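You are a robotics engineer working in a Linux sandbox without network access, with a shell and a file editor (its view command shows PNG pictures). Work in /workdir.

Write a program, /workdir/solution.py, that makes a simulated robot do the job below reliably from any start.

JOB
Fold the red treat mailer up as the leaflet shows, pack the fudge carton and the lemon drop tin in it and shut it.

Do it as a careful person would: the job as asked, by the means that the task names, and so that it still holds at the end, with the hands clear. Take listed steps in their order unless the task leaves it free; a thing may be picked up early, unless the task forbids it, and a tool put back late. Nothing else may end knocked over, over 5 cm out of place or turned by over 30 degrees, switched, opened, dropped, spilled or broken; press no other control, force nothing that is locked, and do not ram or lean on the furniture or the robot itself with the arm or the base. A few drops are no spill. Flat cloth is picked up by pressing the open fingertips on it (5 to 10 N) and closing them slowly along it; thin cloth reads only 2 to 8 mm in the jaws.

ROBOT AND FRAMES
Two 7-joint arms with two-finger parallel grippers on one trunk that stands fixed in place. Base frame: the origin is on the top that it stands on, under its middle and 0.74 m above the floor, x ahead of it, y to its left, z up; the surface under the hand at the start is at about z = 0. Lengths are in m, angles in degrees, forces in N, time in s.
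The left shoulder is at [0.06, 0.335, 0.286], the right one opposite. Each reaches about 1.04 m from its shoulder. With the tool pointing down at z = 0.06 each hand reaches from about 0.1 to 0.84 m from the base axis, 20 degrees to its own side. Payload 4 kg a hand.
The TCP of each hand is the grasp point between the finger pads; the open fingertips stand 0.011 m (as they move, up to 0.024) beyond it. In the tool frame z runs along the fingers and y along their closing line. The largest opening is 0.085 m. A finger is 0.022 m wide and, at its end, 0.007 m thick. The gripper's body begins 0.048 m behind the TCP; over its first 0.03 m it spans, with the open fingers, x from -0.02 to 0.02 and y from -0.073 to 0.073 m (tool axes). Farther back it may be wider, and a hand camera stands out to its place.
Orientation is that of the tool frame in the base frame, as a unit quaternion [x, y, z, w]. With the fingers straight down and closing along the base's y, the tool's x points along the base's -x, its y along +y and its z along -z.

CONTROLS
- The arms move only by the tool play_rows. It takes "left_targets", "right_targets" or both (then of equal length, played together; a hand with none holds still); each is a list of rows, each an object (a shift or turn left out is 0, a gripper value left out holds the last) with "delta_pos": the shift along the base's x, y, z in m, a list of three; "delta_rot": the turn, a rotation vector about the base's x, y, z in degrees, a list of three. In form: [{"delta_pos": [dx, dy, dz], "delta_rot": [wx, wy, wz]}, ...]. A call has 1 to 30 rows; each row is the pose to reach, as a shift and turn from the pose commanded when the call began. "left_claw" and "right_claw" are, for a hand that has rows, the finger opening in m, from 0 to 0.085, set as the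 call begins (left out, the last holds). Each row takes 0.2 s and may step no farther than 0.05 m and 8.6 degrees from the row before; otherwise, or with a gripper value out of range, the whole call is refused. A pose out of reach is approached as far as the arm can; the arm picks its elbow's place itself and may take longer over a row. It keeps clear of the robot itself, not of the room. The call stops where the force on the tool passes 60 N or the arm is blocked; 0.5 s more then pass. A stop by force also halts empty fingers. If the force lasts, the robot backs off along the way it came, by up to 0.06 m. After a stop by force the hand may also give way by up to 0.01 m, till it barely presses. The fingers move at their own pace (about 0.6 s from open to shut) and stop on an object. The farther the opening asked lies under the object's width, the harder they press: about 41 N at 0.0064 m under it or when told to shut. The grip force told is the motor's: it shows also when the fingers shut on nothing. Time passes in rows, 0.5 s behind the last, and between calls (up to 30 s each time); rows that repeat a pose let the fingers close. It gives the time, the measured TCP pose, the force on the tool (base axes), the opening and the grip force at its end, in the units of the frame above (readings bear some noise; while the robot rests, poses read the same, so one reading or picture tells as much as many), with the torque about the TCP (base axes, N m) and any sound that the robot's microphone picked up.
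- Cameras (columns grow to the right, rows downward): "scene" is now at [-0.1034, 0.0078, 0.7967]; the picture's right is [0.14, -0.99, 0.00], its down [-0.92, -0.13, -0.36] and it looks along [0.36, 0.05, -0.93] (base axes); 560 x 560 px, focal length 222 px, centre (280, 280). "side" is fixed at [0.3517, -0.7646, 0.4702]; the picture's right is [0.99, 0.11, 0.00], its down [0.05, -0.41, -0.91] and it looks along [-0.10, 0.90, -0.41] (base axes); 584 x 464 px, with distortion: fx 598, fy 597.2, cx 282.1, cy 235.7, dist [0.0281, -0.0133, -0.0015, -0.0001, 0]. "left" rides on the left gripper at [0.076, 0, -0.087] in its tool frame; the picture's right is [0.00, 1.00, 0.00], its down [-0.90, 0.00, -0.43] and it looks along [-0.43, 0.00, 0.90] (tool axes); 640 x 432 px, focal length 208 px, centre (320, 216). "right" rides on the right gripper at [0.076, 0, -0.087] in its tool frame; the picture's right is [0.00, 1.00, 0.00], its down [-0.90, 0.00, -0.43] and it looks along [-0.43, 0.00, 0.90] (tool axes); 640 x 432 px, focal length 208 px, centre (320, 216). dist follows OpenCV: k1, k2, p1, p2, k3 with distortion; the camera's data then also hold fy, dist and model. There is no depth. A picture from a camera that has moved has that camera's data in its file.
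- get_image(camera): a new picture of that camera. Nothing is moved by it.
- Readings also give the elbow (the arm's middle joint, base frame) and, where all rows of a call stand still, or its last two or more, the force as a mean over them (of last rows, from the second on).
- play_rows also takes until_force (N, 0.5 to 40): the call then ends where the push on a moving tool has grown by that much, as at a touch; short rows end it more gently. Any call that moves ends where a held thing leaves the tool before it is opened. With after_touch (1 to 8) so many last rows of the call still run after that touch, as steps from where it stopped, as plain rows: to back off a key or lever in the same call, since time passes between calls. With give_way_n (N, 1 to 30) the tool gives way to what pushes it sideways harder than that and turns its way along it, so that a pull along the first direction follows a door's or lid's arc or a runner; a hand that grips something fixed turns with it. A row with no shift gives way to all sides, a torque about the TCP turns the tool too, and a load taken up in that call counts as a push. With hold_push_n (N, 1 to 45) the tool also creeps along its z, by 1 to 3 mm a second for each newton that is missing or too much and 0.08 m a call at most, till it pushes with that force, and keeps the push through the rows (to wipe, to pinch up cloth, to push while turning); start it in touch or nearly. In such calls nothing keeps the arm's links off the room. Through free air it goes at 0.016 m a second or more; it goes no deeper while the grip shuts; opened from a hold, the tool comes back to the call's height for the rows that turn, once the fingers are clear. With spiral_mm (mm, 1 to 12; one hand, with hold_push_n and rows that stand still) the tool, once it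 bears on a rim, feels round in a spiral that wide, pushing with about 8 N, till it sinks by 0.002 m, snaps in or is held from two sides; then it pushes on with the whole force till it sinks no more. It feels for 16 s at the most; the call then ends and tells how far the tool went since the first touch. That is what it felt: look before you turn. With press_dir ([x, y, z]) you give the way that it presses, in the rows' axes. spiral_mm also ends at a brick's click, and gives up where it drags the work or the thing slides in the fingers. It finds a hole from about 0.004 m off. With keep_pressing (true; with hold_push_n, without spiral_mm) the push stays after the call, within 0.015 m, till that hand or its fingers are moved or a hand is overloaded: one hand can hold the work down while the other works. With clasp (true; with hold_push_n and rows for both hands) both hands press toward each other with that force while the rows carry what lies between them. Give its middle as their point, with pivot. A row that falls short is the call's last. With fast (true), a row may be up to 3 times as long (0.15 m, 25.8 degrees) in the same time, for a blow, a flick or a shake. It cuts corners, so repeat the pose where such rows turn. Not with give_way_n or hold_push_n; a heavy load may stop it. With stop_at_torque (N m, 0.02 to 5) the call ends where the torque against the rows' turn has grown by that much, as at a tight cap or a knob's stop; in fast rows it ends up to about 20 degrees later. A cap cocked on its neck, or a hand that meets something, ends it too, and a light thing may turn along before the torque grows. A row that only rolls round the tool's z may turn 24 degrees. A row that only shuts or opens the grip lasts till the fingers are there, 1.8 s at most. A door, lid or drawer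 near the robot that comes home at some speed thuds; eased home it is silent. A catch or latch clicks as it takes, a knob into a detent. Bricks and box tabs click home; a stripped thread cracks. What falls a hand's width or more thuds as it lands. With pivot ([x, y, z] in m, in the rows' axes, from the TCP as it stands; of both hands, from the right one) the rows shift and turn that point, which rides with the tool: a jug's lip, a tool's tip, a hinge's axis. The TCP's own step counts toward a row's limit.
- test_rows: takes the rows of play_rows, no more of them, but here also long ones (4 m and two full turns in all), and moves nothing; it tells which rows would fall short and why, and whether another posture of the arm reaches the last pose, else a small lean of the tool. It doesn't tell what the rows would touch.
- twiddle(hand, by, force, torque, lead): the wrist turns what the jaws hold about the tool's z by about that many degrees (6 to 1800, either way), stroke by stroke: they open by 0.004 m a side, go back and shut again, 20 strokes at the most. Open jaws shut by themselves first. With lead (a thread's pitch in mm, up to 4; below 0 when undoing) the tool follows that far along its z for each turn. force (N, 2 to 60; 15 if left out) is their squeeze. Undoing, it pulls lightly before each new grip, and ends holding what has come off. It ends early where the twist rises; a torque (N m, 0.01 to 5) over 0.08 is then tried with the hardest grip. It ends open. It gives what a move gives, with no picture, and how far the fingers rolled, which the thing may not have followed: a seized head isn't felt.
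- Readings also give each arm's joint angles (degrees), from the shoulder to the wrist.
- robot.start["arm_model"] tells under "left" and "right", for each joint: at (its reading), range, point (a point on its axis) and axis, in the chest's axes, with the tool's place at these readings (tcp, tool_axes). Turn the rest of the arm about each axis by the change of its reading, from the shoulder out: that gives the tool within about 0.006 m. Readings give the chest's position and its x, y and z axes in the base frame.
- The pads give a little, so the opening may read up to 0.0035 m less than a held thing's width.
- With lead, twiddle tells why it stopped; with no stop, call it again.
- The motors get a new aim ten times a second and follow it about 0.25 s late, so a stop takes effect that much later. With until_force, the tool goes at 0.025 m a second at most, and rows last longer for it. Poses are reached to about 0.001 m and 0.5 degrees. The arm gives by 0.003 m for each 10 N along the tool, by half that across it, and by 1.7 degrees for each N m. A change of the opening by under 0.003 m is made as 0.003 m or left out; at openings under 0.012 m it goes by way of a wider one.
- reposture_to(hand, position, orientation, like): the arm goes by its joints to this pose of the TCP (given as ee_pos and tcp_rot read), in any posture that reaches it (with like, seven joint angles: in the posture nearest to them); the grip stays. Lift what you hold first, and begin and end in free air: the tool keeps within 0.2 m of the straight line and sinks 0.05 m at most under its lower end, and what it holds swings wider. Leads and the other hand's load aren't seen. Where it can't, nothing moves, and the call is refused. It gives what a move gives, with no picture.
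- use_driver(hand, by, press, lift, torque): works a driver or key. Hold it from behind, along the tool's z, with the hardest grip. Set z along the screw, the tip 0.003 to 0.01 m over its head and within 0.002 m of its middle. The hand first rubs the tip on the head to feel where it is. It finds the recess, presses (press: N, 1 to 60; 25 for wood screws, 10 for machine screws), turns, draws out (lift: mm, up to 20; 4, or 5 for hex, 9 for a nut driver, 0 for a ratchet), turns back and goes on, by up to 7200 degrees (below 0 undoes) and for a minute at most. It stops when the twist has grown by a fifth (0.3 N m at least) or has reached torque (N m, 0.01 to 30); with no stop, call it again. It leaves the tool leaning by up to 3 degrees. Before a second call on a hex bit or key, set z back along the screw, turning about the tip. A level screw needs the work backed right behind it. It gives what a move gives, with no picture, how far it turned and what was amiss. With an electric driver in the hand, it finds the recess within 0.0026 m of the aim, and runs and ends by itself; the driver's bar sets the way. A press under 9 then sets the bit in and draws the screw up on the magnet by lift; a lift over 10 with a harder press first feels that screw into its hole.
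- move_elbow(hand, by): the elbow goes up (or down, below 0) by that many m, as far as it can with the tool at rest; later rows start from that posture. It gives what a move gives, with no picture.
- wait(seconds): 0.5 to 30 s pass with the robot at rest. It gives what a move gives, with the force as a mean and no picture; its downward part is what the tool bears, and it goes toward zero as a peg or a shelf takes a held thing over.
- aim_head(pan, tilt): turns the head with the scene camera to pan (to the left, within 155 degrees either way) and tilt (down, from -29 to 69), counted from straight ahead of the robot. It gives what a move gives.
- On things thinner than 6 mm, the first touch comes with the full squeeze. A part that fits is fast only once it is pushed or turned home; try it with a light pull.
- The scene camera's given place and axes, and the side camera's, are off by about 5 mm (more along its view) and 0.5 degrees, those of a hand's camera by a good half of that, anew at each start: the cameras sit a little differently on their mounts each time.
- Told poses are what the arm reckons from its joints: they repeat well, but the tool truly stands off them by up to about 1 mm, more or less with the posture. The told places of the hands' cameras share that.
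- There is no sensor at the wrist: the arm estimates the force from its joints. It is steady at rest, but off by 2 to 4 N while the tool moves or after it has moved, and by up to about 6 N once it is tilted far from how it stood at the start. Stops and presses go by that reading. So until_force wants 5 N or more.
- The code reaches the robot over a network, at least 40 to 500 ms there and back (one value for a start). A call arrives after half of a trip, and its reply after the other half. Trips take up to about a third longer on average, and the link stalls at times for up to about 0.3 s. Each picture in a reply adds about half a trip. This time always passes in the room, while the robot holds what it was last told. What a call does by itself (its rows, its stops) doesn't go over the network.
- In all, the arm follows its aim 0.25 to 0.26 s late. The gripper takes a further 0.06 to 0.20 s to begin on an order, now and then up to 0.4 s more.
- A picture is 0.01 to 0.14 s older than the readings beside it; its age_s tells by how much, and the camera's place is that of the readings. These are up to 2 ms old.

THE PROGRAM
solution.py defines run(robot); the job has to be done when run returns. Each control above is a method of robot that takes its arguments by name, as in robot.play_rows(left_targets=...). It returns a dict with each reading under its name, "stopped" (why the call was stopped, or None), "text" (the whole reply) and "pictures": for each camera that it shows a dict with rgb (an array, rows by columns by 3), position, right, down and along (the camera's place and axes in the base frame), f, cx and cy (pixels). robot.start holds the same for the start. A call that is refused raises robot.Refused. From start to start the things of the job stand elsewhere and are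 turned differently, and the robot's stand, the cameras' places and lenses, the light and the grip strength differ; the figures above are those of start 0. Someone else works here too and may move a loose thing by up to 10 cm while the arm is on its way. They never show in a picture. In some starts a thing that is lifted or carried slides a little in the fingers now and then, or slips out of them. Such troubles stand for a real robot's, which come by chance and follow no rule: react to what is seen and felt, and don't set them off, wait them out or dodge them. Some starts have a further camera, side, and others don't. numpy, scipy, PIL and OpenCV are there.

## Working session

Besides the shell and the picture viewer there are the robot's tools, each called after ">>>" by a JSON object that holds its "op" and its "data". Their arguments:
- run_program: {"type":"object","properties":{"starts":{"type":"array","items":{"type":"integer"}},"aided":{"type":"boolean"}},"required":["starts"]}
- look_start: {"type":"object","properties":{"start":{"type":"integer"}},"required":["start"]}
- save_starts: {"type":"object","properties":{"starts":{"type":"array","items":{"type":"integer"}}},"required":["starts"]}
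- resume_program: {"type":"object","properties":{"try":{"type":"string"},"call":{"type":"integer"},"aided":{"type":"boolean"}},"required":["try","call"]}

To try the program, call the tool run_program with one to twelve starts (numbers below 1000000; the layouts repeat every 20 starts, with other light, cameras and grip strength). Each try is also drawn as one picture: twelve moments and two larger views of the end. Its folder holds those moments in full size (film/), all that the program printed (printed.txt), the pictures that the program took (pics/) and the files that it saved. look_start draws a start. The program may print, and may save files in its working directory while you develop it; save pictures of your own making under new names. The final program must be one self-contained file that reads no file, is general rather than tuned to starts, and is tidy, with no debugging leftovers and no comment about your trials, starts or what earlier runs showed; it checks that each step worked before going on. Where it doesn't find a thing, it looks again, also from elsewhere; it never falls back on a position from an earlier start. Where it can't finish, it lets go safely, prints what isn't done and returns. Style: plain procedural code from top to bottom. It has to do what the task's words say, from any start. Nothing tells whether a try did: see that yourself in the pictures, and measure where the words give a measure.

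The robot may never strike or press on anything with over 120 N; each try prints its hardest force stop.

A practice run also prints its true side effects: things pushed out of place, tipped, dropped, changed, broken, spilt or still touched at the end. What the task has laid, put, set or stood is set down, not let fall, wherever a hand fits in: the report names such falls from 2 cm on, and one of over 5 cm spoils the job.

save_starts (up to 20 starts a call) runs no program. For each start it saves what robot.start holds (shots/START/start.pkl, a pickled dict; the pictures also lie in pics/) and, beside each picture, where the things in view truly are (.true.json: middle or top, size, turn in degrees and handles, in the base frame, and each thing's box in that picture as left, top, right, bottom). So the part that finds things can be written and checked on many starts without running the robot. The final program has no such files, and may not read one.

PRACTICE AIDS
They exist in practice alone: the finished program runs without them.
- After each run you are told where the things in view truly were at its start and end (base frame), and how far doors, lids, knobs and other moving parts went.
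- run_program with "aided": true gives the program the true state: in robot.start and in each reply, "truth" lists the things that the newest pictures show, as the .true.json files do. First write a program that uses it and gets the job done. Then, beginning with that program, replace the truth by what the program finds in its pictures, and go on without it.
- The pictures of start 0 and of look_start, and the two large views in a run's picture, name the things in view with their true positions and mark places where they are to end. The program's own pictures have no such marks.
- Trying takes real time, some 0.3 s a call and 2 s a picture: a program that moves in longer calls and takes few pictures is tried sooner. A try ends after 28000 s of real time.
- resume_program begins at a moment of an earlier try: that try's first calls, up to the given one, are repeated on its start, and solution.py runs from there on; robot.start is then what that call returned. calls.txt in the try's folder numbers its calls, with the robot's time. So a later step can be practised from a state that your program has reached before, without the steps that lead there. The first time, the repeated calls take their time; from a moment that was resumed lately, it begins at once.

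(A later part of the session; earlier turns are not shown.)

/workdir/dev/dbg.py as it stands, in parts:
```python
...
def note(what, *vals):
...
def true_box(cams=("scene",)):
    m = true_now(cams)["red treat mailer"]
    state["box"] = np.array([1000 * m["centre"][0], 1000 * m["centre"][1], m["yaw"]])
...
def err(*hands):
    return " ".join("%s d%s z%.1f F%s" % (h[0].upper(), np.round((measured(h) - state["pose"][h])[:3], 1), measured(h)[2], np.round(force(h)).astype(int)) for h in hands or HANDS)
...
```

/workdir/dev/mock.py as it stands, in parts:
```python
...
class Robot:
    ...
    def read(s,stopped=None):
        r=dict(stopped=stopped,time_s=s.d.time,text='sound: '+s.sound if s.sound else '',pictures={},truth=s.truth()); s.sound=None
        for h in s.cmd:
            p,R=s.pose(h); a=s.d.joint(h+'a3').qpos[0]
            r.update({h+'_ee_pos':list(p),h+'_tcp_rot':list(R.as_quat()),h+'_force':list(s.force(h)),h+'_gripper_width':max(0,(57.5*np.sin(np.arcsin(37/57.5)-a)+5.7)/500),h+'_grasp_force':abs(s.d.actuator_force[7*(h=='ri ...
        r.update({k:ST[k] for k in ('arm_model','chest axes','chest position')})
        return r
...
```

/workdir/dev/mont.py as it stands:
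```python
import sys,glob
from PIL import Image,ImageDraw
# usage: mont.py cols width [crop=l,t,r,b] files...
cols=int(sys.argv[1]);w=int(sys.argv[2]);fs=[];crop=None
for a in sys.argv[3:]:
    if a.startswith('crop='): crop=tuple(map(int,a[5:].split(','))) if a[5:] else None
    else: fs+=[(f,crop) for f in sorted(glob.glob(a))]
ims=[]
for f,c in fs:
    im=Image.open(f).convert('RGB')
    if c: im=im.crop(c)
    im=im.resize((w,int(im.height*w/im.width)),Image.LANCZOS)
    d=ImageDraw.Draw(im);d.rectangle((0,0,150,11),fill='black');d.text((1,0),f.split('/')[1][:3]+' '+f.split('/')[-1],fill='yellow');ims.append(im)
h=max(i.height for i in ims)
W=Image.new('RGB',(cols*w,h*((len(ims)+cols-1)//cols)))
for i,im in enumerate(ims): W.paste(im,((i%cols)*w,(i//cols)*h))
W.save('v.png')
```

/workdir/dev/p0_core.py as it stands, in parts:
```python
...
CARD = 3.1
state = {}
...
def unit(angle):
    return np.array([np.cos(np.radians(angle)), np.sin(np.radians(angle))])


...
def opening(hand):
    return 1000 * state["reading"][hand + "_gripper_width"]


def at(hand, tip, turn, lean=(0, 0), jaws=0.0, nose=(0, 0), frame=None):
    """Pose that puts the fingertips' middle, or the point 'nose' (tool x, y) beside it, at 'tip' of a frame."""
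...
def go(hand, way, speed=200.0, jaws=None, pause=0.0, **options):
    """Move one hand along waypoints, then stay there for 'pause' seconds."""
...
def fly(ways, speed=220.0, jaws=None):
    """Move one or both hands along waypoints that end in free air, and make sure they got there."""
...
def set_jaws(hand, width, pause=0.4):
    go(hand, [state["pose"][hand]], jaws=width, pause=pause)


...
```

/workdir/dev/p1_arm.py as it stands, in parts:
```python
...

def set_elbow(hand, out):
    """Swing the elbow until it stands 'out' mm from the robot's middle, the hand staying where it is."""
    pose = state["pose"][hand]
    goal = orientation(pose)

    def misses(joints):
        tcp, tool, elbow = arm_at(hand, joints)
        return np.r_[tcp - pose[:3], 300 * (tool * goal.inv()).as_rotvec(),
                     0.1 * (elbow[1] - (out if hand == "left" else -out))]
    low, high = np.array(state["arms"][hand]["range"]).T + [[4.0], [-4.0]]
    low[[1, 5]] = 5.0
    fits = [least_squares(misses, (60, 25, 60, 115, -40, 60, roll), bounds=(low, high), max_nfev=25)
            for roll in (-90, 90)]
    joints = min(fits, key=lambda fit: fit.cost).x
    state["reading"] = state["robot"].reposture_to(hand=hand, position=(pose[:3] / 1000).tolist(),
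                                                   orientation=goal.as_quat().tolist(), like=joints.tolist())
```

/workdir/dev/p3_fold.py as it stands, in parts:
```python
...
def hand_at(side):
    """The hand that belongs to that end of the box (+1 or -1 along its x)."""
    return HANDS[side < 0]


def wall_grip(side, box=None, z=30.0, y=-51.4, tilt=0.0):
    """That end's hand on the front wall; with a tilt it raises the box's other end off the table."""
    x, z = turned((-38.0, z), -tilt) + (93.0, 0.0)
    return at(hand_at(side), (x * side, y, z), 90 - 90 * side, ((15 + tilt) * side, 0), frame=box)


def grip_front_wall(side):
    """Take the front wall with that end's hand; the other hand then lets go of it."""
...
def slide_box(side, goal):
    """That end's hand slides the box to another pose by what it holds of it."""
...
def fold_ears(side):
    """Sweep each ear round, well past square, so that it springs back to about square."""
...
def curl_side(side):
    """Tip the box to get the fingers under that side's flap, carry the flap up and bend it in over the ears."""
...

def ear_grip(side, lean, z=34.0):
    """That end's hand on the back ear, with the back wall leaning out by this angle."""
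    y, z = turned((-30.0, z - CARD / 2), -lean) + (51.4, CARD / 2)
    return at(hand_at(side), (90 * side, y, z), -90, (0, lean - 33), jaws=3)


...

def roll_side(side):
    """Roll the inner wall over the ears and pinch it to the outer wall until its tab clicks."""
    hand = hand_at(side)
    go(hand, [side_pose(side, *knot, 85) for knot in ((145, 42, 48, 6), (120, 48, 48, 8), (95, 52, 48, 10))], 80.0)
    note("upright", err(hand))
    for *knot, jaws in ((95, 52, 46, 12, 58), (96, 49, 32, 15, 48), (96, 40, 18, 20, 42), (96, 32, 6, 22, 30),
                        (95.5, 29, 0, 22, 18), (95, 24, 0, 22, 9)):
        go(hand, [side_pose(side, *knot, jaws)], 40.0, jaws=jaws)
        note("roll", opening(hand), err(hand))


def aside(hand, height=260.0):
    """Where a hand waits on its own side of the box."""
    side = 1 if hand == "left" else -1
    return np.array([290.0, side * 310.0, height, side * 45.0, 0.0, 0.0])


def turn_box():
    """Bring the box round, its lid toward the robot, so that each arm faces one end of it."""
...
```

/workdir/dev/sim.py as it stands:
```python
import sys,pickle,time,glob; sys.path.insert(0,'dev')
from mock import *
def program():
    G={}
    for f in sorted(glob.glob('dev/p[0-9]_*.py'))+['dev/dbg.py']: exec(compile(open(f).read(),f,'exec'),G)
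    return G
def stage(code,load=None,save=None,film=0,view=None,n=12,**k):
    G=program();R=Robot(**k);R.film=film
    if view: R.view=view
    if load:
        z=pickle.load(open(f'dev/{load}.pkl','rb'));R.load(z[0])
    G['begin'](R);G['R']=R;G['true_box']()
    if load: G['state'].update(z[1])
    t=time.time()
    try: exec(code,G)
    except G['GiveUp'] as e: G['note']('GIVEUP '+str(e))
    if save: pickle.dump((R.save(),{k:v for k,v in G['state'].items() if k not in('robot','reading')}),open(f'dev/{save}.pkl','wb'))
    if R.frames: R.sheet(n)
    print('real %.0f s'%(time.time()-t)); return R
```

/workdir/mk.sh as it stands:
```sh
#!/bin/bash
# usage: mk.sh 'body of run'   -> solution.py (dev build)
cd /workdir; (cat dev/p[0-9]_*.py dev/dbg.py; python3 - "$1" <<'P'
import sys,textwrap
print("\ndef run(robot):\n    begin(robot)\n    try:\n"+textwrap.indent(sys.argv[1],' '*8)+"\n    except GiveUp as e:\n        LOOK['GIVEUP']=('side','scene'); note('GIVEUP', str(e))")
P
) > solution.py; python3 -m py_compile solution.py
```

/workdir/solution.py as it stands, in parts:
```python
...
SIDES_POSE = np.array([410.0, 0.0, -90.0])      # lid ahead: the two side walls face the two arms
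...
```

```bash
cd /workdir && python3 - <<'E'
s=open('dev/p3_fold.py').read()
a=s.index('def ear_grip'); b=s.index('def roll_side')
s=s[:a]+'''def lid_pose(hand, x, angle, clear=0.0, wall=90.0):
    """Shut fingers behind the top of the lid, which leans forward by this angle."""
    y, z = np.array([51.4, CARD / 2]) + 58 * unit(wall) + 84 * unit(90 + angle) + (CARD / 2 + clear) * unit(angle)
    return at(hand, (x, y, z), 90, (0, 8), nose=(-11, 0))


def right_back_wall(side):
    """That end's hand lets go of the front wall and pushes the lid, and with it the back wall, forward."""
    hand = hand_at(side)
    go(hand, [state["pose"][hand]], jaws=8, pause=0.4)
    set_jaws(hand, 30)
    behind = lid_pose(hand, -20 * side, -16, 12, 74)
    fly({hand: [wall_grip(side, z=75), at(hand, (190 * side, 0, 150), 90 - 60 * side, (10 * side, 0)),
                at(hand, (170 * side, 110, 150), 90 - 30 * side, (0, 8)), behind]}, jaws={hand: 0})
    note("behind lid", err())
    go(hand, [lid_pose(hand, -20 * side, 0), lid_pose(hand, -20 * side, 16)], 60.0)
    note("pushed", err())


'''+s[b:]
open('dev/p3_fold.py','w').write(s)
E
cat > t.py <<'E'
import sys; sys.path.insert(0,'dev')
from sim import *
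stage('''
ONLY[0]="^(bw|fw|lid|r|lbe)";R.latch=False;ELB[0]=1;true_box()
curl_side(1);roll_side(1);right_back_wall(-1)
for w in (20,9,6): set_jaws("left",w,0.6); note("jaws",opening("left"))
''',load='ears',film=3,view=(-20,10,0.8,(0,0,0)),n=16)
E
python3 t.py
```

```text
 216 caught  | off -0.3 0.4 0.3 tilt 0 bw=82 fw=90 lbe=80 lid=3 rbe=81 rfe=94 riw=7 rlw=14 row=16 rwt=8 || Lbka~riw:1 E l92..187 q6>60 r75..111 q6>56
 223 curled L d[0.1 0.  0.6] z67.8 F[0 0 2] | off -0.4 0.3 0.2 tilt 0 bw=81 fw=90 lbe=80 lid=3 rbe=90 rfe=94 riw=53 rlw=14 row=90 rwt=70 || Lbka~riw:1 Lpada~riw:2 Lpadb~riw:2 E l19..185 q6>62
 226 free  | off -0.3 0.3 0.2 tilt 0 bw=82 fw=90 lbe=80 lid=3 rbe=81 rfe=94 riw=27 rlw=14 row=48 rwt=37 || Lpadb~riw:1 Lpada~riw:1 E l37..190 q6>70
 228 upright L d[-0.1  0.4  0.2] z90.8 F[-1  2  0] | off -0.3 -0.4 -0.1 tilt 0 bw=81 fw=90 lbe=80 lid=3 rbe=89 rfe=94 riw=27 rlw=14 row=86 rwt=37 || Lpadb~row:2 Lpadb~rwt:2 Lb~CURL:9 E l173..199 q6>74
 229 roll 57.9 L d[-0.1  0.4  0.1] z85.9 F[-1  2  0] | off -0.3 -0.4 -0.1 tilt 0 bw=81 fw=90 lbe=80 lid=3 rbe=89 rfe=93 riw=26 rlw=14 row=85 rwt=37 || Lb~CURL:14 Lpadb~row:2 Lpadb~rwt:2 E l174..174 q6>76
 231 roll 47.9 L d[0.  0.3 0.4] z79.4 F[0 1 1] | off -0.3 -0.2 -0.1 tilt 0 bw=81 fw=90 lbe=80 lid=3 rbe=89 rfe=93 riw=36 rlw=14 row=86 rwt=49 || Lb~CURL:17 Lpadb~row:2 Lpadb~rwt:1 Lpada~riw:1 E l135..155 q6>72
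 232 roll 41.9 L d[0.  0.1 0.6] z66.7 F[0 0 2] | off -0.3 -0.1 0.0 tilt 0 bw=81 fw=90 lbe=80 lid=3 rbe=90 rfe=93 riw=49 rlw=14 row=90 rwt=66 || Lb~CURL:19 Lpadb~row:6 Lpada~riw:2 E l91..113 q6>73
 233 roll 30.2 L d[0.  0.1 0.9] z56.1 F[0 0 3] | off -0.5 -0.0 0.1 tilt 0 bw=82 fw=90 lbe=80 lid=3 rbe=89 rfe=93 riw=65 rlw=14 row=88 rwt=83 || Lpadb~row:14 Lpada~riw:4 La~CURL:8 E l56..73 q6>77
 234 roll 18.2 L d[ 0.1 -0.   1.1] z52.6 F[0 0 4] | off -0.7 0.1 0.2 tilt 0 bw=82 fw=90 lbe=80 lid=3 rbe=89 rfe=90 riw=80 rlw=14 row=89 rwt=89 || La~CURL:8 Lpadb~row:9 Lpada~riw:4 E l40..40 q6>80
 235 roll 10.3 L d[ 0.3 -0.1  2.4] z48.9 F[ 0 -1  8] | off -0.6 0.1 0.2 tilt 0 bw=85 fw=90 lbe=80 lid=3 rbe=89 rfe=90 riw=84 rlw=14 row=89 rwt=97 || Lpadb~row:8 Lpada~riw:9 E l40..40 q6>80
 239 GIVEUP a hand was stopped on its way: force  | off -18.8 7.2 -6.7 tilt 10 bw=85 fw=86 lbe=80 lid=3 rbe=90 rfe=88 riw=92 rlw=14 row=84 rwt=99 || Lpadb~row:30 Lpada~riw:53 Lb~CURL:8 Lpada~rfe:62 E r75..98 q6>56
real 3 s
```

View /workdir/v.png

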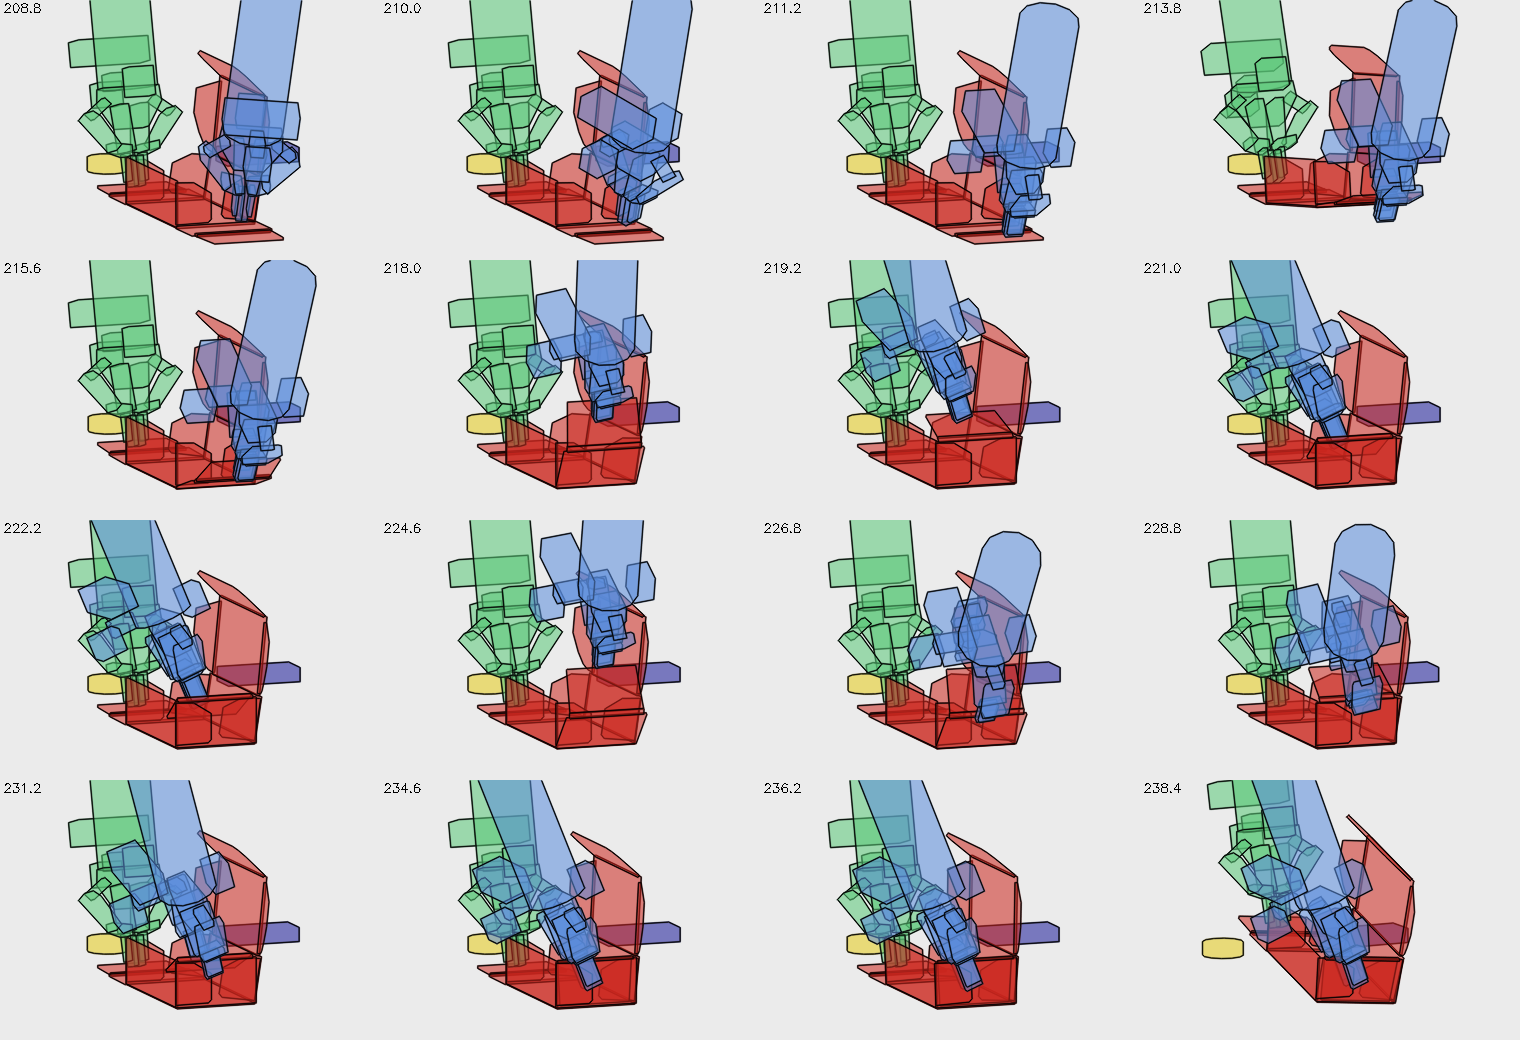

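```bash
cd /workdir && python3 - <<'E'
s=open('dev/p3_fold.py').read()
s=s.replace('''    fly({hand: [wall_grip(side, z=75), at(hand, (190''','''    fly({hand: [wall_grip(side, z=75)]})
    fly({hand: [at(hand, (190''')
open('dev/p3_fold.py','w').write(s)
E
cat > t.py <<'E'
import sys; sys.path.insert(0,'dev')
from sim import *
stage('''
ONLY[0]="^(bw|fw|.[fb]e|.lw)";ELB[0]=1
true_box();turn_box();true_box();set_elbow("right",190);fold_ears(-1); grip_front_wall(-1); slide_box(-1,SIDES_POSE+(0,-30,0));
fly({"left":[aside("left",200)]});set_elbow("left",170);fold_ears(1)
''',load='walls',save='ears')
stage('''
ONLY[0]="^(bw|fw|lid|r|lbe)";R.latch=False;ELB[0]=1;true_box()
curl_side(1);roll_side(1);R.frames.clear();right_back_wall(-1)
for w in (20,9,6): set_jaws("left",w,0.6); note("jaws",opening("left"))
''',load='ears',film=3,view=(-20,10,0.8,(0,0,0)),n=8)
E
python3 t.py | cut -c1-260 | grep -v " roll "
```

```text
 134 slid  | off 0.2 0.2 0.0 tilt 0 bw=82 fw=90 lbe=-3 lfe=-3 rbe=-3 rfe=-3 || Rpada~riw:7 Rpadb~riw:7 Ra~CURL:5 Rb~CURL:5 Lswing~mm:13 E l93..314 q6>28 r284..376 q6>47
 136 slid  | off 0.2 0.1 0.0 tilt 0 bw=82 fw=90 lbe=-3 lfe=-3 rbe=-3 rfe=-3 ||  E l285..322 q6>27
 156 ear R d[ 0.2 -1.   0.3] z45.3 F[ 1 -4  0] | off 3.2 2.0 -2.0 tilt 0 bw=71 fw=90 lbe=141 lfe=-3 llw=47 rbe=-3 rfe=-3 || Rswing~mm:46 Rbkb~lbe:1 Rpadb~lbe:2 Rpada~lbe:8 Rcoupa~llw:5 E r141..262 q6>56
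 165 ear R d[-0.3 -0.3  0.1] z52.4 F[-2 -2  0] | off 0.8 -0.9 0.5 tilt 0 bw=83 fw=90 lbe=80 lfe=161 llw=16 rbe=-3 rfe=-3 || Rcoupa~llw:2 Rpada~lbe:2 Rpadb~lbe:1 Rbka~lfe:1 Rpada~lfe:2 Rpadb~lfe:2 Rbkb~lfe:3 E r45..179 q6>49
 167 ears  | off 0.7 -0.2 0.1 tilt 0 bw=81 fw=90 lbe=80 lfe=94 llw=14 rbe=-3 rfe=-3 || Rbkb~lfe:2 Rpadb~lfe:1 E r53..118 q6>49
 176 slid  | off 0.9 0.0 -0.1 tilt 0 bw=82 fw=90 lbe=80 lfe=94 llw=14 rbe=-3 rfe=-3 ||  E l322..334 q6>27 r49..144 q6>56
 197 ear L d[0.2 1.1 0.3] z45.2 F[1 4 0] | off -2.2 2.1 2.0 tilt 0 bw=70 fw=90 lbe=80 lfe=94 llw=14 rbe=141 rfe=-3 rlw=47 || Lswing~mm:49 Lbka~rbe:1 Lpada~rbe:2 Lpadb~rbe:7 Lcoupb~rlw:5 E l115..382 q6>36
 206 ear L d[-0.3  0.3  0.2] z52.5 F[-2  1  0] | off 0.3 -0.8 -0.5 tilt 0 bw=82 fw=90 lbe=80 lfe=94 llw=14 rbe=81 rfe=162 rlw=16 || Lcoupb~rlw:2 Lpadb~rbe:2 Lpada~rbe:1 Lbkb~rfe:1 Lpadb~rfe:2 Lpada~rfe:2 Lbka~rfe:3 E l23..156 q6>55
 208 ears  | off 0.3 -0.1 -0.1 tilt 0 bw=81 fw=90 lbe=80 lfe=94 llw=14 rbe=81 rfe=94 rlw=14 || Lbka~rfe:2 Lpada~rfe:1 E l29..91 q6>55
real 9 s
 216 caught  | off -0.3 0.4 0.3 tilt 0 bw=82 fw=90 lbe=80 lid=3 rbe=81 rfe=94 riw=7 rlw=14 row=16 rwt=8 || Lbka~riw:1 E l92..314 q6>28 r75..376 q6>47
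 223 curled L d[0.1 0.  0.6] z67.8 F[0 0 2] | off -0.4 0.3 0.2 tilt 0 bw=81 fw=90 lbe=80 lid=3 rbe=90 rfe=94 riw=53 rlw=14 row=90 rwt=70 || Lbka~riw:1 Lpada~riw:2 Lpadb~riw:2 E l19..185 q6>62
 226 free  | off -0.3 0.3 0.2 tilt 0 bw=82 fw=90 lbe=80 lid=3 rbe=81 rfe=94 riw=27 rlw=14 row=48 rwt=37 || Lpadb~riw:1 Lpada~riw:1 E l37..190 q6>70
 228 upright L d[-0.1  0.4  0.2] z90.8 F[-1  2  0] | off -0.3 -0.4 -0.1 tilt 0 bw=81 fw=90 lbe=80 lid=3 rbe=89 rfe=94 riw=27 rlw=14 row=86 rwt=37 || Lpadb~row:2 Lpadb~rwt:2 Lb~CURL:9 E l173..199 q6>74
 251 behind lid L d[0.2 0.  1.7] z48.2 F[0 0 6] R d[ 0.  0. -0.] z156.6 F[0 0 0] | off -0.1 0.2 0.1 tilt 0 bw=84 fw=84 lbe=80 lid=3 rbe=89 rfe=90 riw=84 rlw=14 row=89 rwt=96 || Lpadb~row:6 Lpada~riw:8 Rq7~LIMIT:1 E r75..322 q6>37
 253 pushed L d[0.7 0.4 1.4] z47.9 F[2 2 5] R d[-0.7 -0.4  0.5] z163.5 F[-3 -2  1] | off -0.2 -1.2 0.8 tilt 0 bw=91 fw=85 lbe=80 lid=13 rbe=90 rfe=90 riw=84 rlw=14 row=89 rwt=97 || Lpadb~row:5 Lpada~riw:8 Lback~tf:3 E r176..189 q6>42
 255 jaws 20.0 | off 0.2 -1.6 1.1 tilt 0 bw=91 fw=85 lbe=80 lid=13 rbe=90 rfe=90 riw=78 rlw=14 row=89 rwt=94 || Lback~tf:3 Lpada~riw:2 E l40..40 q6>80
 256 jaws 10.4 | off 0.0 -1.5 1.0 tilt 0 bw=91 fw=85 lbe=80 lid=13 rbe=90 rfe=90 riw=86 rlw=14 row=89 rwt=95 || Lback~tf:4 Lpada~riw:11 Lpadb~row:6 E l40..40 q6>80
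 258 jaws 9.3 | off 0.0 -1.4 0.9 tilt 0 bw=91 fw=85 lbe=80 lid=13 rbe=90 rfe=90 riw=86 rlw=14 row=89 rwt=95 || Lback~tf:3 Lpadb~row:8 Lpada~riw:16 E l40..40 q6>80
real 6 s
```

View /workdir/v.png

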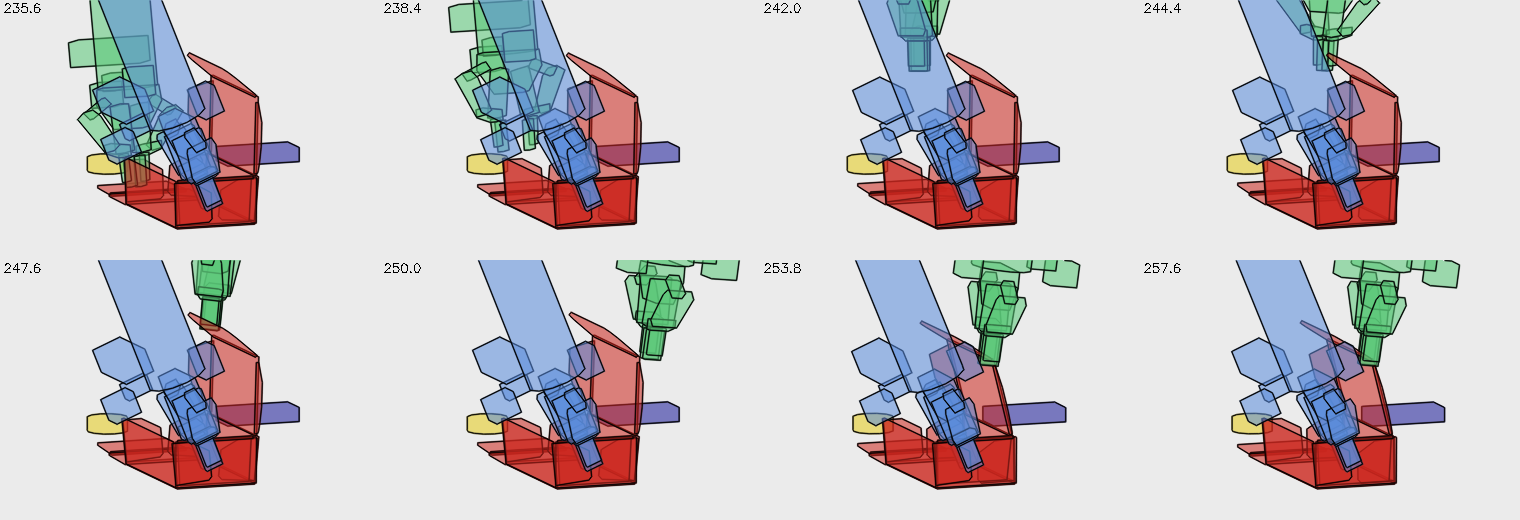

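```bash
cd /workdir && python3 - <<'E'
s=open('dev/p3_fold.py').read()
a=s.index('def lid_pose'); b=s.index('def roll_side')
s=s[:a]+'''def lid_pose(side, x, angle, clear=0.0, wall=90.0):
    """That end's shut fingers behind the top of the lid, which leans forward by this angle."""
    y, z = np.array([51.4, CARD / 2]) + 58 * unit(wall) + 84 * unit(90 + angle) + (CARD / 2 + clear) * unit(angle)
    return at(hand_at(side), (x * side, y + 9, z), 90 - 90 * side, (8 * side, 14))


def right_back_wall(side):
    """That end's hand lets go of the front wall and pushes the lid, and with it the back wall, forward."""
    hand = hand_at(side)
    go(hand, [state["pose"][hand]], jaws=8, pause=0.4)
    set_jaws(hand, 30)
    fly({hand: [wall_grip(side, z=75)]})
    fly({hand: [at(hand, (185 * side, -20, 150), 90 - 90 * side, (15 * side, 0)),
                at(hand, (175 * side, 125, 150), 90 - 90 * side, (10 * side, 10)), lid_pose(side, -20, -16, 14, 74)]},
        jaws={hand: 0})
    note("behind lid", err())
    go(hand, [lid_pose(side, -20, 0), lid_pose(side, -20, 14)], 60.0)
    note("pushed", err())


'''+s[b:]
open('dev/p3_fold.py','w').write(s)
E
cat > t.py <<'E'
import sys; sys.path.insert(0,'dev')
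from sim import *
stage('''
ONLY[0]="^(bw|fw|.[fb]e|.lw)";ELB[0]=1
true_box();turn_box();true_box();set_elbow("right",190);fold_ears(-1); grip_front_wall(-1)
fly({"left":[at("left",(150,-70,200),-10,(10,0))]});set_elbow("left",120);slide_box(-1,SIDES_POSE+(0,-30,0));
fold_ears(1)
''',load='walls',save='ears')
stage('''
ONLY[0]="^(bw|fw|lid|r|lbe)";R.latch=False;ELB[0]=1;true_box()
curl_side(1);roll_side(1);R.frames.clear();right_back_wall(-1)
for w in (20,9,6): set_jaws("left",w,0.6); note("jaws",opening("left"))
''',load='ears',film=3,view=(-20,10,0.8,(0,0,0)),n=8)
E
python3 t.py | cut -c1-260 | grep -v " roll " | sed 's/|.*||/||/'
```

```text
 134 slid  || Rpada~riw:7 Rpadb~riw:7 Ra~CURL:5 Rb~CURL:5 Lswing~mm:13 E l93..314 q6>28 r284..376 q6>47
 136 slid  ||  E l285..322 q6>27
 156 ear R d[ 0.2 -1.   0.3] z45.3 F[ 1 -4  0] || Rswing~mm:46 Rbkb~lbe:1 Rpadb~lbe:2 Rpada~lbe:8 Rcoupa~llw:5 E r141..262 q6>56
 165 ear R d[-0.3 -0.3  0.1] z52.4 F[-2 -2  0] || Rcoupa~llw:2 Rpada~lbe:2 Rpadb~lbe:1 Rbka~lfe:1 Rpada~lfe:2 Rpadb~lfe:2 Rbkb~lfe:3 E r45..179 q6>49
 167 ears  || Rbkb~lfe:2 Rpadb~lfe:1 E r53..118 q6>49
 184 slid  || Lswing~mm:81 E l322..378 q6>27 r49..144 q6>56
 193 ear L d[0.2 1.  0.3] z45.3 F[1 4 0] || Lbka~rbe:1 Lpada~rbe:2 Lpadb~rbe:7 Lcoupb~rlw:5 E l120..172 q6>67
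 202 ear L d[-0.3  0.3  0.2] z52.4 F[-2  1  0] || Lcoupb~rlw:2 Lpadb~rbe:2 Lbkb~rfe:1 Lpadb~rfe:2 Lpada~rfe:2 Lbka~rfe:3 E l29..163 q6>53
 204 ears  || Lbka~rfe:2 Lcoupb~rlw:1 Lpada~rfe:1 E l36..99 q6>53
real 9 s
 212 caught  || Lbka~riw:2 E l93..314 q6>28 r75..376 q6>47
 218 curled L d[0.1 0.  0.6] z67.8 F[0 0 2] || Lbka~riw:1 Lpada~riw:2 Lpadb~riw:2 E l23..193 q6>61
 222 free  || Lpadb~riw:1 Lpada~riw:1 E l42..198 q6>69
 224 upright L d[-0.1  0.4  0.2] z90.8 F[-1  2  0] || Lpadb~row:2 Lpadb~rwt:2 Lb~CURL:9 E l181..207 q6>72
 238 behind lid L d[ 0.  -0.1  0.8] z47.3 F[ 0 -1  3] R d[-0. -0.  0.] z156.8 F[0 0 0] || Lb~CURL:38 Lpadb~row:10 Lpada~riw:10 Rq4~LIMIT:2 Rq1~LIMIT:26 E r75..329 q6>
 240 pushed L d[0.3 0.1 0.7] z47.3 F[1 0 2] R d[-0.4 -0.1  0.3] z164.8 F[-2 -1  1] || Lb~CURL:38 Lpadb~row:7 Lpada~riw:9 Rq1~LIMIT:25 Rbkb~lid:3 Lback~tf:2 E r274..2
 242 jaws 20.0 || Lb~CURL:37 Rbkb~lid:2 Lback~tf:2 Lpadb~row:1 Lpada~riw:2 E l45..45 q6>79
 243 jaws 10.3 || Rbkb~lid:2 Lback~tf:2 Lpada~riw:9 Lpadb~row:5 E l45..45 q6>79
 245 jaws 9.2 || Rbkb~lid:1 Lpadb~row:7 Lpada~riw:16 E l45..45 q6>79
real 5 s
```

```bash
cd /workdir && python3 - <<'E'
s=open('dev/p3_fold.py').read()
s=s.replace('''    fly({hand: [at(hand, (185 * side, -20, 150), 90 - 90 * side, (15 * side, 0)),
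                at(hand, (175 * side, 125, 150), 90 - 90 * side, (10 * side, 10)), lid_pose(side, -20, -16, 14, 74)]},
        jaws={hand: 0})''','''    behind = lid_pose(side, -20, -16, 14, 74)
    fly({hand: [at(hand, (150 * side, -30, 235), 90 - 90 * side, (15 * side, 0)),
                at(hand, (60 * side, 120, 235), 90 - 90 * side, (10 * side, 10)), behind]}, jaws={hand: 0})''')
open('dev/p3_fold.py','w').write(s)
s=open('dev/p1_arm.py').read()
s=s.replace('''def set_elbow(hand, out):
    """Swing the elbow until it stands 'out' mm from the robot's middle, the hand staying where it is."""
    pose = state["pose"][hand]
''','''def set_elbow(hand, out, pose=None):
    """Swing the elbow until it stands 'out' mm from the robot's middle, and the hand through free air to a pose."""
    pose = state["pose"][hand] = state["pose"][hand] if pose is None else pose
''')
open('dev/p1_arm.py','w').write(s)
E
cat > t.py <<'E'
import sys; sys.path.insert(0,'dev')
from sim import *
stage('''
ONLY[0]="^(bw|fw|.[fb]e|.lw)";ELB[0]=1
true_box();turn_box();true_box();set_elbow("right",190);fold_ears(-1); grip_front_wall(-1)
fly({"left":[wall_grip(1,z=125,y=-60)]});set_elbow("left",140,at("left",(170,-60,170),0,(15,0)));slide_box(-1,SIDES_POSE+(0,-30,0));
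fold_ears(1)
''',load='walls',save='ears')
stage('''
ONLY[0]="^(bw|fw|lid|r|lbe)";R.latch=False;ELB[0]=1;true_box()
curl_side(1);roll_side(1);R.frames.clear();right_back_wall(-1)
for w in (20,9,6): set_jaws("left",w,0.6); note("jaws",opening("left"))
''',load='ears',film=3,view=(-20,10,0.8,(0,0,0)),n=8)
E
python3 t.py | cut -c1-300 | grep -v " roll " | sed 's/|.*||/||/' | grep -v ear
```

```text
 134 slid  || Rpada~riw:7 Rpadb~riw:7 Ra~CURL:5 Rb~CURL:5 Lswing~mm:13 E l93..314 q6>28 r284..376 q6>47
 136 slid  ||  E l285..322 q6>27
 183 slid  || Lswing~mm:92 E l322..340 q6>27 r49..144 q6>56
real 11 s
 211 caught  || Lbka~riw:1 E l93..314 q6>28 r75..376 q6>47
 217 curled L d[0.1 0.  0.6] z67.8 F[0 0 2] || Lbka~riw:1 Lpada~riw:2 Lpadb~riw:2 E l28..202 q6>59
 221 free  || Lpadb~riw:1 Lpada~riw:1 E l47..207 q6>67
 223 upright L d[-0.1  0.4  0.2] z90.8 F[-1  2  0] || Lpadb~row:2 Lpadb~rwt:1 Lb~CURL:9 E l189..216 q6>71
 237 behind lid L d[0.3 0.  1.6] z48.1 F[0 0 6] R d[ 0. -0.  0.] z156.8 F[0 0 0] || Lpadb~row:6 Lpada~riw:8 E r75..272 q6>32
 239 pushed L d[0.  0.2 1.5] z48.0 F[-1  1  5] R d[-0.3 -0.1  0.2] z164.7 F[-1 -1  1] || Lpadb~row:5 Lpada~riw:8 Rbkb~lid:3 Lback~tf:2 E r130..152 q6>33
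 241 jaws 20.0 || Rbkb~lid:2 Lback~tf:1 Lpada~riw:2 E l51..51 q6>78
 242 jaws 10.3 || Rbkb~lid:2 Lback~tf:2 Lpada~riw:12 Lpadb~row:7 E l51..51 q6>78
 244 jaws 9.2 || Rbkb~lid:1 Lback~tf:1 Lpadb~row:6 Lpada~riw:17 E l51..51 q6>78
real 6 s
```

```bash
cd /workdir && ./mk.sh '
ONLY[0]="^(bw|fw|lid|r|lbe|lfe)";ELB[0]=1
for k in ("slid","ears","curled","free","roll","behind lid","pushed","jaws","down"): LOOK[k]=("side",)
true_box(("side",));turn_box();set_elbow("right",190);fold_ears(-1); grip_front_wall(-1)
fly({"left":[wall_grip(1,z=125,y=-60)]});set_elbow("left",140,at("left",(170,-60,170),0,(15,0)));slide_box(-1,SIDES_POSE+(0,-30,0));
fold_ears(1)
for k in LOOK: LOOK[k]=("side","left")
curl_side(1);roll_side(1);right_back_wall(-1)
for w in (20,9,6): set_jaws("left",w,0.6); note("jaws",opening("left"),err("left"))
go("left",[raised(state["pose"]["left"],-8)],15.0,pause=0.4);note("down",opening("left"),err("left"))
'
```

```text
(no output)
```

>>> {"op": "resume_program", "data": {"try": "027_start13", "call": 65, "aided": true}}

```text
start 13: the program ran to its end; ended at 265 s after 90 calls; force stops 0; side effects: treat box right side is still touched; treat box right inner is still touched; treat box lid is still touched; picture: runs/039_start13/film.png
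truly, at the start (base frame, m): red treat mailer middle [0.36, -0.087, 0.002], turned -29.0 degrees; fudge carton middle [0.44, -0.376, 0.009], turned -93.0 degrees; red treat mailer inside top [0.362, -0.084, 0.003], turned -29.0 degrees; lemon drop tin middle [0.256, -0.338, 0.009], turned -63.0 degrees; red treat mailer back wall middle [0.399, -0.017, 0.002], turned to -0.0 degrees (shut 90.0, open 0.0); red treat mailer front wall middle [0.321, -0.157, 0.002], turned to 0.0 degrees (shut 90.0, open 0.0); red treat mailer left back ear middle [0.3, 0.037, 0.002], turned to 0.0 degrees (shut 90.0, open 0.0); red treat mailer left outer wall middle [0.253, -0.027, 0.002], turned to -0.0 degrees (shut 90.0, open 0.0); red treat mailer right back ear middle [0.497, -0.073, 0.002], turned to 0.0 degrees (shut 90.0, open 0.0); red treat mailer lid middle [0.438, 0.052, 0.002], turned to -0.0 degrees (shut 90.0, open 0.0); red treat mailer right outer wall middle [0.467, -0.147, 0.002], turned to -0.0 degrees (shut 90.0, open 0.0); red treat mailer left wall top middle [0.225, -0.011, 0.002], turned to -0.0 degrees (shut 90.0, open 0.0); red treat mailer left front ear middle [0.223, -0.101, 0.002], turned to -0.0 degrees (shut 90.0, open 0.0); red treat mailer left lid wing middle [0.348, 0.103, 0.002], turned to 0.0 degrees (shut 90.0, open 0.0); red treat mailer right front ear middle [0.419, -0.211, 0.002], turned to -0.0 degrees (shut 90.0, open 0.0); red treat mailer right wall top middle [0.495, -0.163, 0.002], turned to -0.0 degrees (shut 90.0, open 0.0)
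truly, at the end (base frame, m): red treat mailer middle [0.412, -0.032, 0.002], turned 91.0 degrees; fudge carton middle [0.44, -0.376, 0.009], turned -93.0 degrees; lemon drop tin middle [0.256, -0.338, 0.009], turned -63.0 degrees; red treat mailer right inner wall middle [0.411, 0.055, 0.035], turned to 119.3 degrees (shut 90.0, open 0.0); red treat mailer right outer wall middle [0.411, 0.061, 0.031], turned to 90.4 degrees (shut 90.0, open 0.0); red treat mailer right wall top middle [0.411, 0.058, 0.061], turned to 60.2 degrees (shut 90.0, open 0.0); red treat mailer right front ear middle [0.445, 0.059, 0.033], turned to 90.0 degrees (shut 90.0, open 0.0); red treat mailer tuck flap middle [0.401, -0.031, 0.173], turned to 35.9 degrees (shut 90.0, open 0.0); red treat mailer right back ear middle [0.38, 0.058, 0.03], turned to 89.9 degrees (shut 90.0, open 0.0); red treat mailer lid middle [0.369, -0.032, 0.109], turned to 17.8 degrees (shut 90.0, open 0.0); red treat mailer right lid wing middle [0.368, 0.071, 0.108], turned to 0.7 degrees (shut 90.0, open 0.0); red treat mailer front wall middle [0.469, -0.031, 0.031], turned to 79.4 degrees (shut 90.0, open 0.0); red treat mailer back wall middle [0.359, -0.033, 0.032], turned to 86.3 degrees (shut 90.0, open 0.0); red treat mailer left lid wing middle [0.371, -0.135, 0.11], turned to 0.7 degrees (shut 90.0, open 0.0); red treat mailer left back ear middle [0.382, -0.127, 0.032], turned to 78.1 degrees (shut 90.0, open 0.0); red treat mailer left front ear middle [0.448, -0.122, 0.035], turned to 88.5 degrees (shut 90.0, open 0.0)
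truly, parts that move: red treat mailer back wall turns from 90 (shut) to 0 (open) degrees: -0 at the start, -0 to 86.3 on the way, 86.3 at the end; red treat mailer front wall turns from 90 (shut) to 0 (open) degrees: 0 at the start, 0 to 90.2 on the way, 79.4 at the end; red treat mailer left back ear turns from 90 (shut) to 0 (open) degrees: 0 at the start, -0.6 to 144.5 on the way, 78.1 at the end; red treat mailer left outer wall turns from 90 (shut) to 0 (open) degrees: -0 at the start, -0 to 8 on the way, 0.7 at the end; red treat mailer right back ear turns from 90 (shut) to 0 (open) degrees: 0 at the start, -0.6 to 148.5 on the way, 89.9 at the end; red treat mailer lid turns from 90 (shut) to 0 (open) degrees: -0 at the start, -0 to 31.8 on the way, 17.8 at the end; red treat mailer right outer wall turns from 90 (shut) to 0 (open) degrees: -0 at the start, -0 to 90.5 on the way, 90.4 at the end; red treat mailer left wall top turns from 90 (shut) to 0 (open) degrees: -0 at the start, -0 to 0.7 on the way, 0.7 at the end
R[-9 57] q7 -15 -56
 236 free  | off 2.0 0.0 0.0 tilt 0 bw=74 fw=90 lbe=78 lfe=88 rbe=80 rfe=88 riw=27 row=49 rwt=34 | elb L[27 61] R[-9 57] q7 56 -56
 238 upright L d[-0.4  0.5 -0.5] z90.1 F[0 5 0] | elb L[26 59] R[-9 57] q7 54 -56
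 239 roll 66.5 L d[ 1.1  3.8 -1.7] z84.1 F[ 0  6 -1] | off -2.0 -1.0 0.0 tilt 0 bw=74 fw=90 lbe=78 lfe=88 rbe=85 rfe=88 riw=72 row=77 rwt=2 | elb L[26 58] R[-9 57] q7 49 -55
 241 roll 56.2 L d[1.2 4.  0.4] z79.4 F[1 6 1] | off -2.0 -1.0 0.0 tilt 0 bw=74 fw=90 lbe=78 lfe=88 rbe=84 rfe=88 riw=122 row=76 rwt=-30 | elb L[21 59] R[-9 57] q7 29 -56
     > stopped in row 2 (left hand): the held thing left the tool; the comman
 243 roll 42.9 L d[0.1 0.6 0.2] z66.4 F[ 2  3 -1] | off 1.0 0.0 0.0 tilt 0 bw=74 fw=90 lbe=78 lfe=88 rbe=89 rfe=89 riw=101 row=88 rwt=14 | elb L[15 57] R[-9 57] q7 11 -56
 244 roll 28.5 L d[0.9 0.5 1.3] z56.5 F[0 1 2] | off 1.0 0.0 0.0 tilt 0 bw=74 fw=90 lbe=78 lfe=88 rbe=90 rfe=90 riw=118 row=90 rwt=27 | elb L[11 55] R[-9 57] q7 -1 -56
 245 roll 22.0 L d[ 1.  -1.7  4.5] z55.9 F[0 0 9] | off 1.0 0.0 0.0 tilt 0 bw=74 fw=90 lbe=78 lfe=88 rbe=90 rfe=90 riw=124 row=90 rwt=32 | elb L[ 9 54] R[-9 57] q7 -5 -56
 246 roll 18.2 L d[ 1.  -3.5  7.8] z54.3 F[ 2 -3 15] | off 1.0 0.0 0.0 tilt 0 bw=74 fw=90 lbe=78 lfe=88 rbe=90 rfe=90 riw=125 row=90 rwt=40 | elb L[ 9 54] R[-9 57] q7 -4 -56
 254 behind lid L d[ 0.9 -1.   5.5] z52.0 F[ 2  2 12] R d[-0.6  0.4 -0.4] z156.4 F[ 2 -2  2] | off 1.0 0.0 0.0 tilt 0 bw=76 fw=83 lbe=78 lfe=88 rbe=90 rfe=90 riw=123 row=90 rwt=49 | elb L[ 9 54] R[-20  69] q7 -4 -138
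 257 pushed L d[ 1.4 -1.5  5.6] z52.1 F[ 4  1 11] R d[-0.8 -0.1 -0.2] z164.3 F[-2 -1  0] | off -1.0 -3.0 2.0 tilt 1 bw=77 fw=83 lbe=78 lfe=88 lid=32 rbe=90 rfe=90 riw=123 row=90 rwt=50 | elb L[10 54] R[-18  68] q7 -4 -123
 259 jaws 20.5 L d[ 1.7 -1.3  5.9] z52.4 F[ 1  0 -2] | off 2.0 -9.0 5.0 tilt 0 bw=86 fw=79 lbe=78 lid=15 rbe=90 rfe=90 riw=120 row=90 rwt=42 | elb L[10 54] R[-18  68] q7 -5 -123
 261 jaws 11.0 L d[ 2.1 -1.4  6.3] z52.8 F[1 1 0] | off -1.0 -3.0 1.0 tilt 2 bw=86 fw=79 lbe=78 lid=16 rbe=90 rfe=90 riw=123 row=90 rwt=54 | elb L[ 9 54] R[-18  68] q7 -5 -123
 263 jaws 9.1 L d[ 1.6 -1.3  6.2] z52.7 F[2 0 1] | off -1.0 -1.0 1.0 tilt 2 bw=86 fw=79 lbe=78 lfe=88 lid=16 rbe=90 rfe=90 riw=121 row=90 rwt=59 | elb L[ 9 54] R[-18  68] q7 -5 -123
 265 down 9.5 L d[ 1.7 -1.6  7. ] z45.5 F[ 1  0 12] | off -2.0 -2.0 1.0 tilt 1 bw=86 fw=79 lbe=78 lfe=88 lid=18 rbe=90 rfe=90 riw=119 row=90 rwt=60 | elb L[ 9 53] R[-18  68] q7 -5 -123
```

```bash
cd /workdir; head -12 runs/039_start13/printed.txt | cut -c1-200; ls runs/039_start13/pics | grep png | tr '\n' ' '; grep -n "" runs/039_start13/calls.txt | tail -3
```

```text
     > stopped in row 3 (right hand): the held thing left the tool; the comma
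 156 slid  | off 1.3 -0.6 0.0 tilt 0 bw=78 fw=90 | elb L[28 60] R[-31  70] q7 -120 -44
 158 slid  | off 2.0 2.0 0.0 tilt 0 bw=77 fw=90 | elb L[32 60] R[-31  70] q7 -122 -44
 176 ear R d[ 0.4 -0.2  0.2] z45.2 F[ 1 -2  2] | elb L[32 60] R[-16  53] q7 -122 -29
 184 ear R d[-0.1  0.1 -0.1] z52.2 F[ 1 -2  0] | elb L[32 60] R[-6 58] q7 -122 -62
 186 ears  | off 2.0 1.0 0.0 tilt 0 bw=74 fw=90 lbe=78 lfe=89 | elb L[32 60] R[-14  59] q7 -122 -33
 200 slid  | off 2.0 0.0 0.0 tilt 0 bw=74 fw=89 lbe=78 lfe=89 | elb L[15 63] R[-9 57] q7 -55 -56
 209 ear L d[0.1 0.4 0. ] z45.0 F[1 2 1] | elb L[20 54] R[-9 57] q7 -30 -56
 217 ear L d[-0.5  0.2 -0.1] z52.2 F[0 0 1] | elb L[ 9 59] R[-9 57] q7 -65 -56
 219 ears  | off 1.0 0.0 0.0 tilt 0 bw=73 fw=90 lbe=78 lfe=89 rbe=80 rfe=88 | elb L[17 61] R[-9 57] q7 -36 -56
 226 caught  | elb L[28 61] R[-9 57] q7 65 -56
 233 curled L d[0.1 0.  0.7] z67.9 F[ 2 -1  1] | off 2.0 0.0 0.0 tilt 0 bw=74 fw=90 lbe=78 lfe=88 rbe=96 rfe=90 riw=54 row=90 rwt=65 | elb L[ 7 53] R[-9 57] q7 -15 -56
091_side.png 102_side.png 104_side.png 116_side.png 126_side.png 135_side.png 142_side.png 143_left.png 147_side.png 148_left.png 151_side.png 152_left.png 154_side.png 155_left.png 158_side.png 159_left.png 161_side.png 162_left.png 164_side.png 165_left.png 167_side.png 168_left.png 174_side.png 175_left.png 177_side.png 178_left.png 180_side.png 181_left.png 184_side.png 185_left.png 187_side.png 188_left.png 190_side.png 191_left.png 153:153 264.6 s play_rows
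154:154 264.7 s get_image
155:155 264.8 s get_image
```

```bash
cd /workdir/runs/039_start13/pics && python3 ../../../dev/mont.py 4 400 147_side.png 151_side.png 154_side.png 161_side.png 148_left.png 152_left.png 155_left.png 162_left.png 167_side.png 177_side.png 180_side.png 190_side.png 168_left.png 178_left.png 181_left.png 191_left.png; ls v.png /workdir/v.png -la
```

```text
-rw-r--r-- 1 agent agent 288837 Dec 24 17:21 /workdir/v.pngTraceback (most recent call last):
  File "/workdir/runs/039_start13/pics/../../../dev/mont.py", line 13, in <module>
    d=ImageDraw.Draw(im);d.rectangle((0,0,150,11),fill='black');d.text((1,0),f.split('/')[1][:3]+' '+f.split('/')[-1],fill='yellow');ims.append(im)
                                                                             ~~~~~~~~~~~~^^^
IndexError: list index out of range
ls: cannot access 'v.png': No such file or directory
```

View /workdir/v.png

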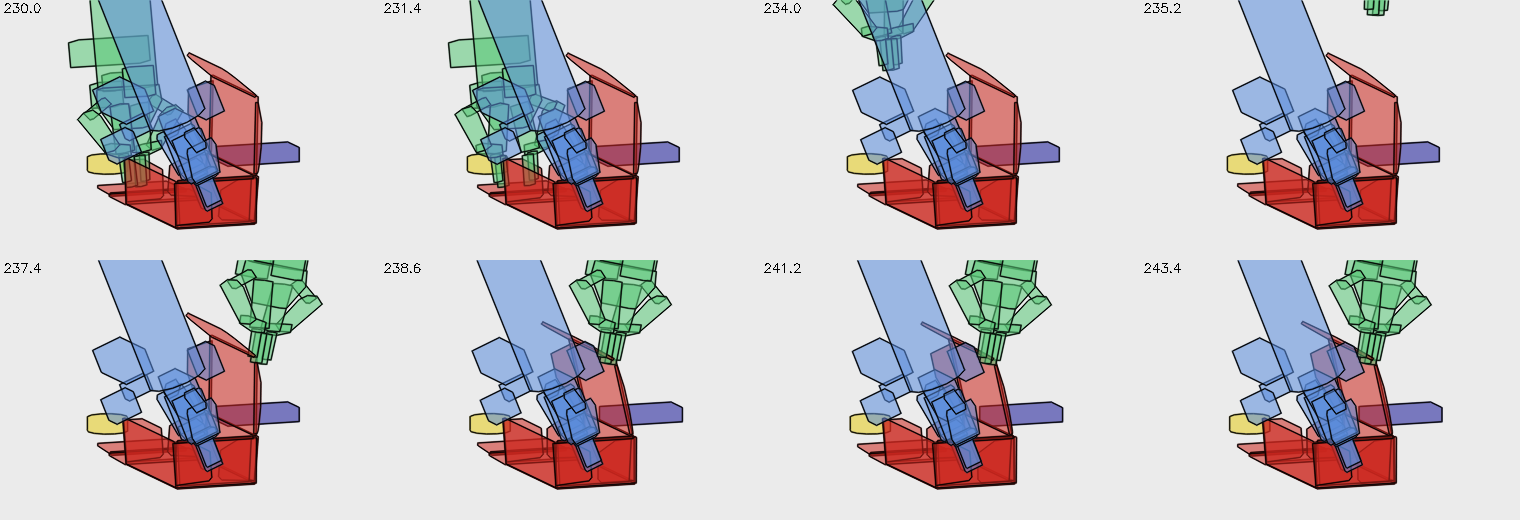

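```bash
cd /workdir && P=runs/039_start13/pics; python3 dev/mont.py 4 400 $(for n in 147_side 151_side 154_side 161_side 148_left 152_left 155_left 162_left 167_side 177_side 180_side 190_side 168_left 178_left 181_left 191_left; do echo $P/$n.png; done)
```

```text
(no output)
```

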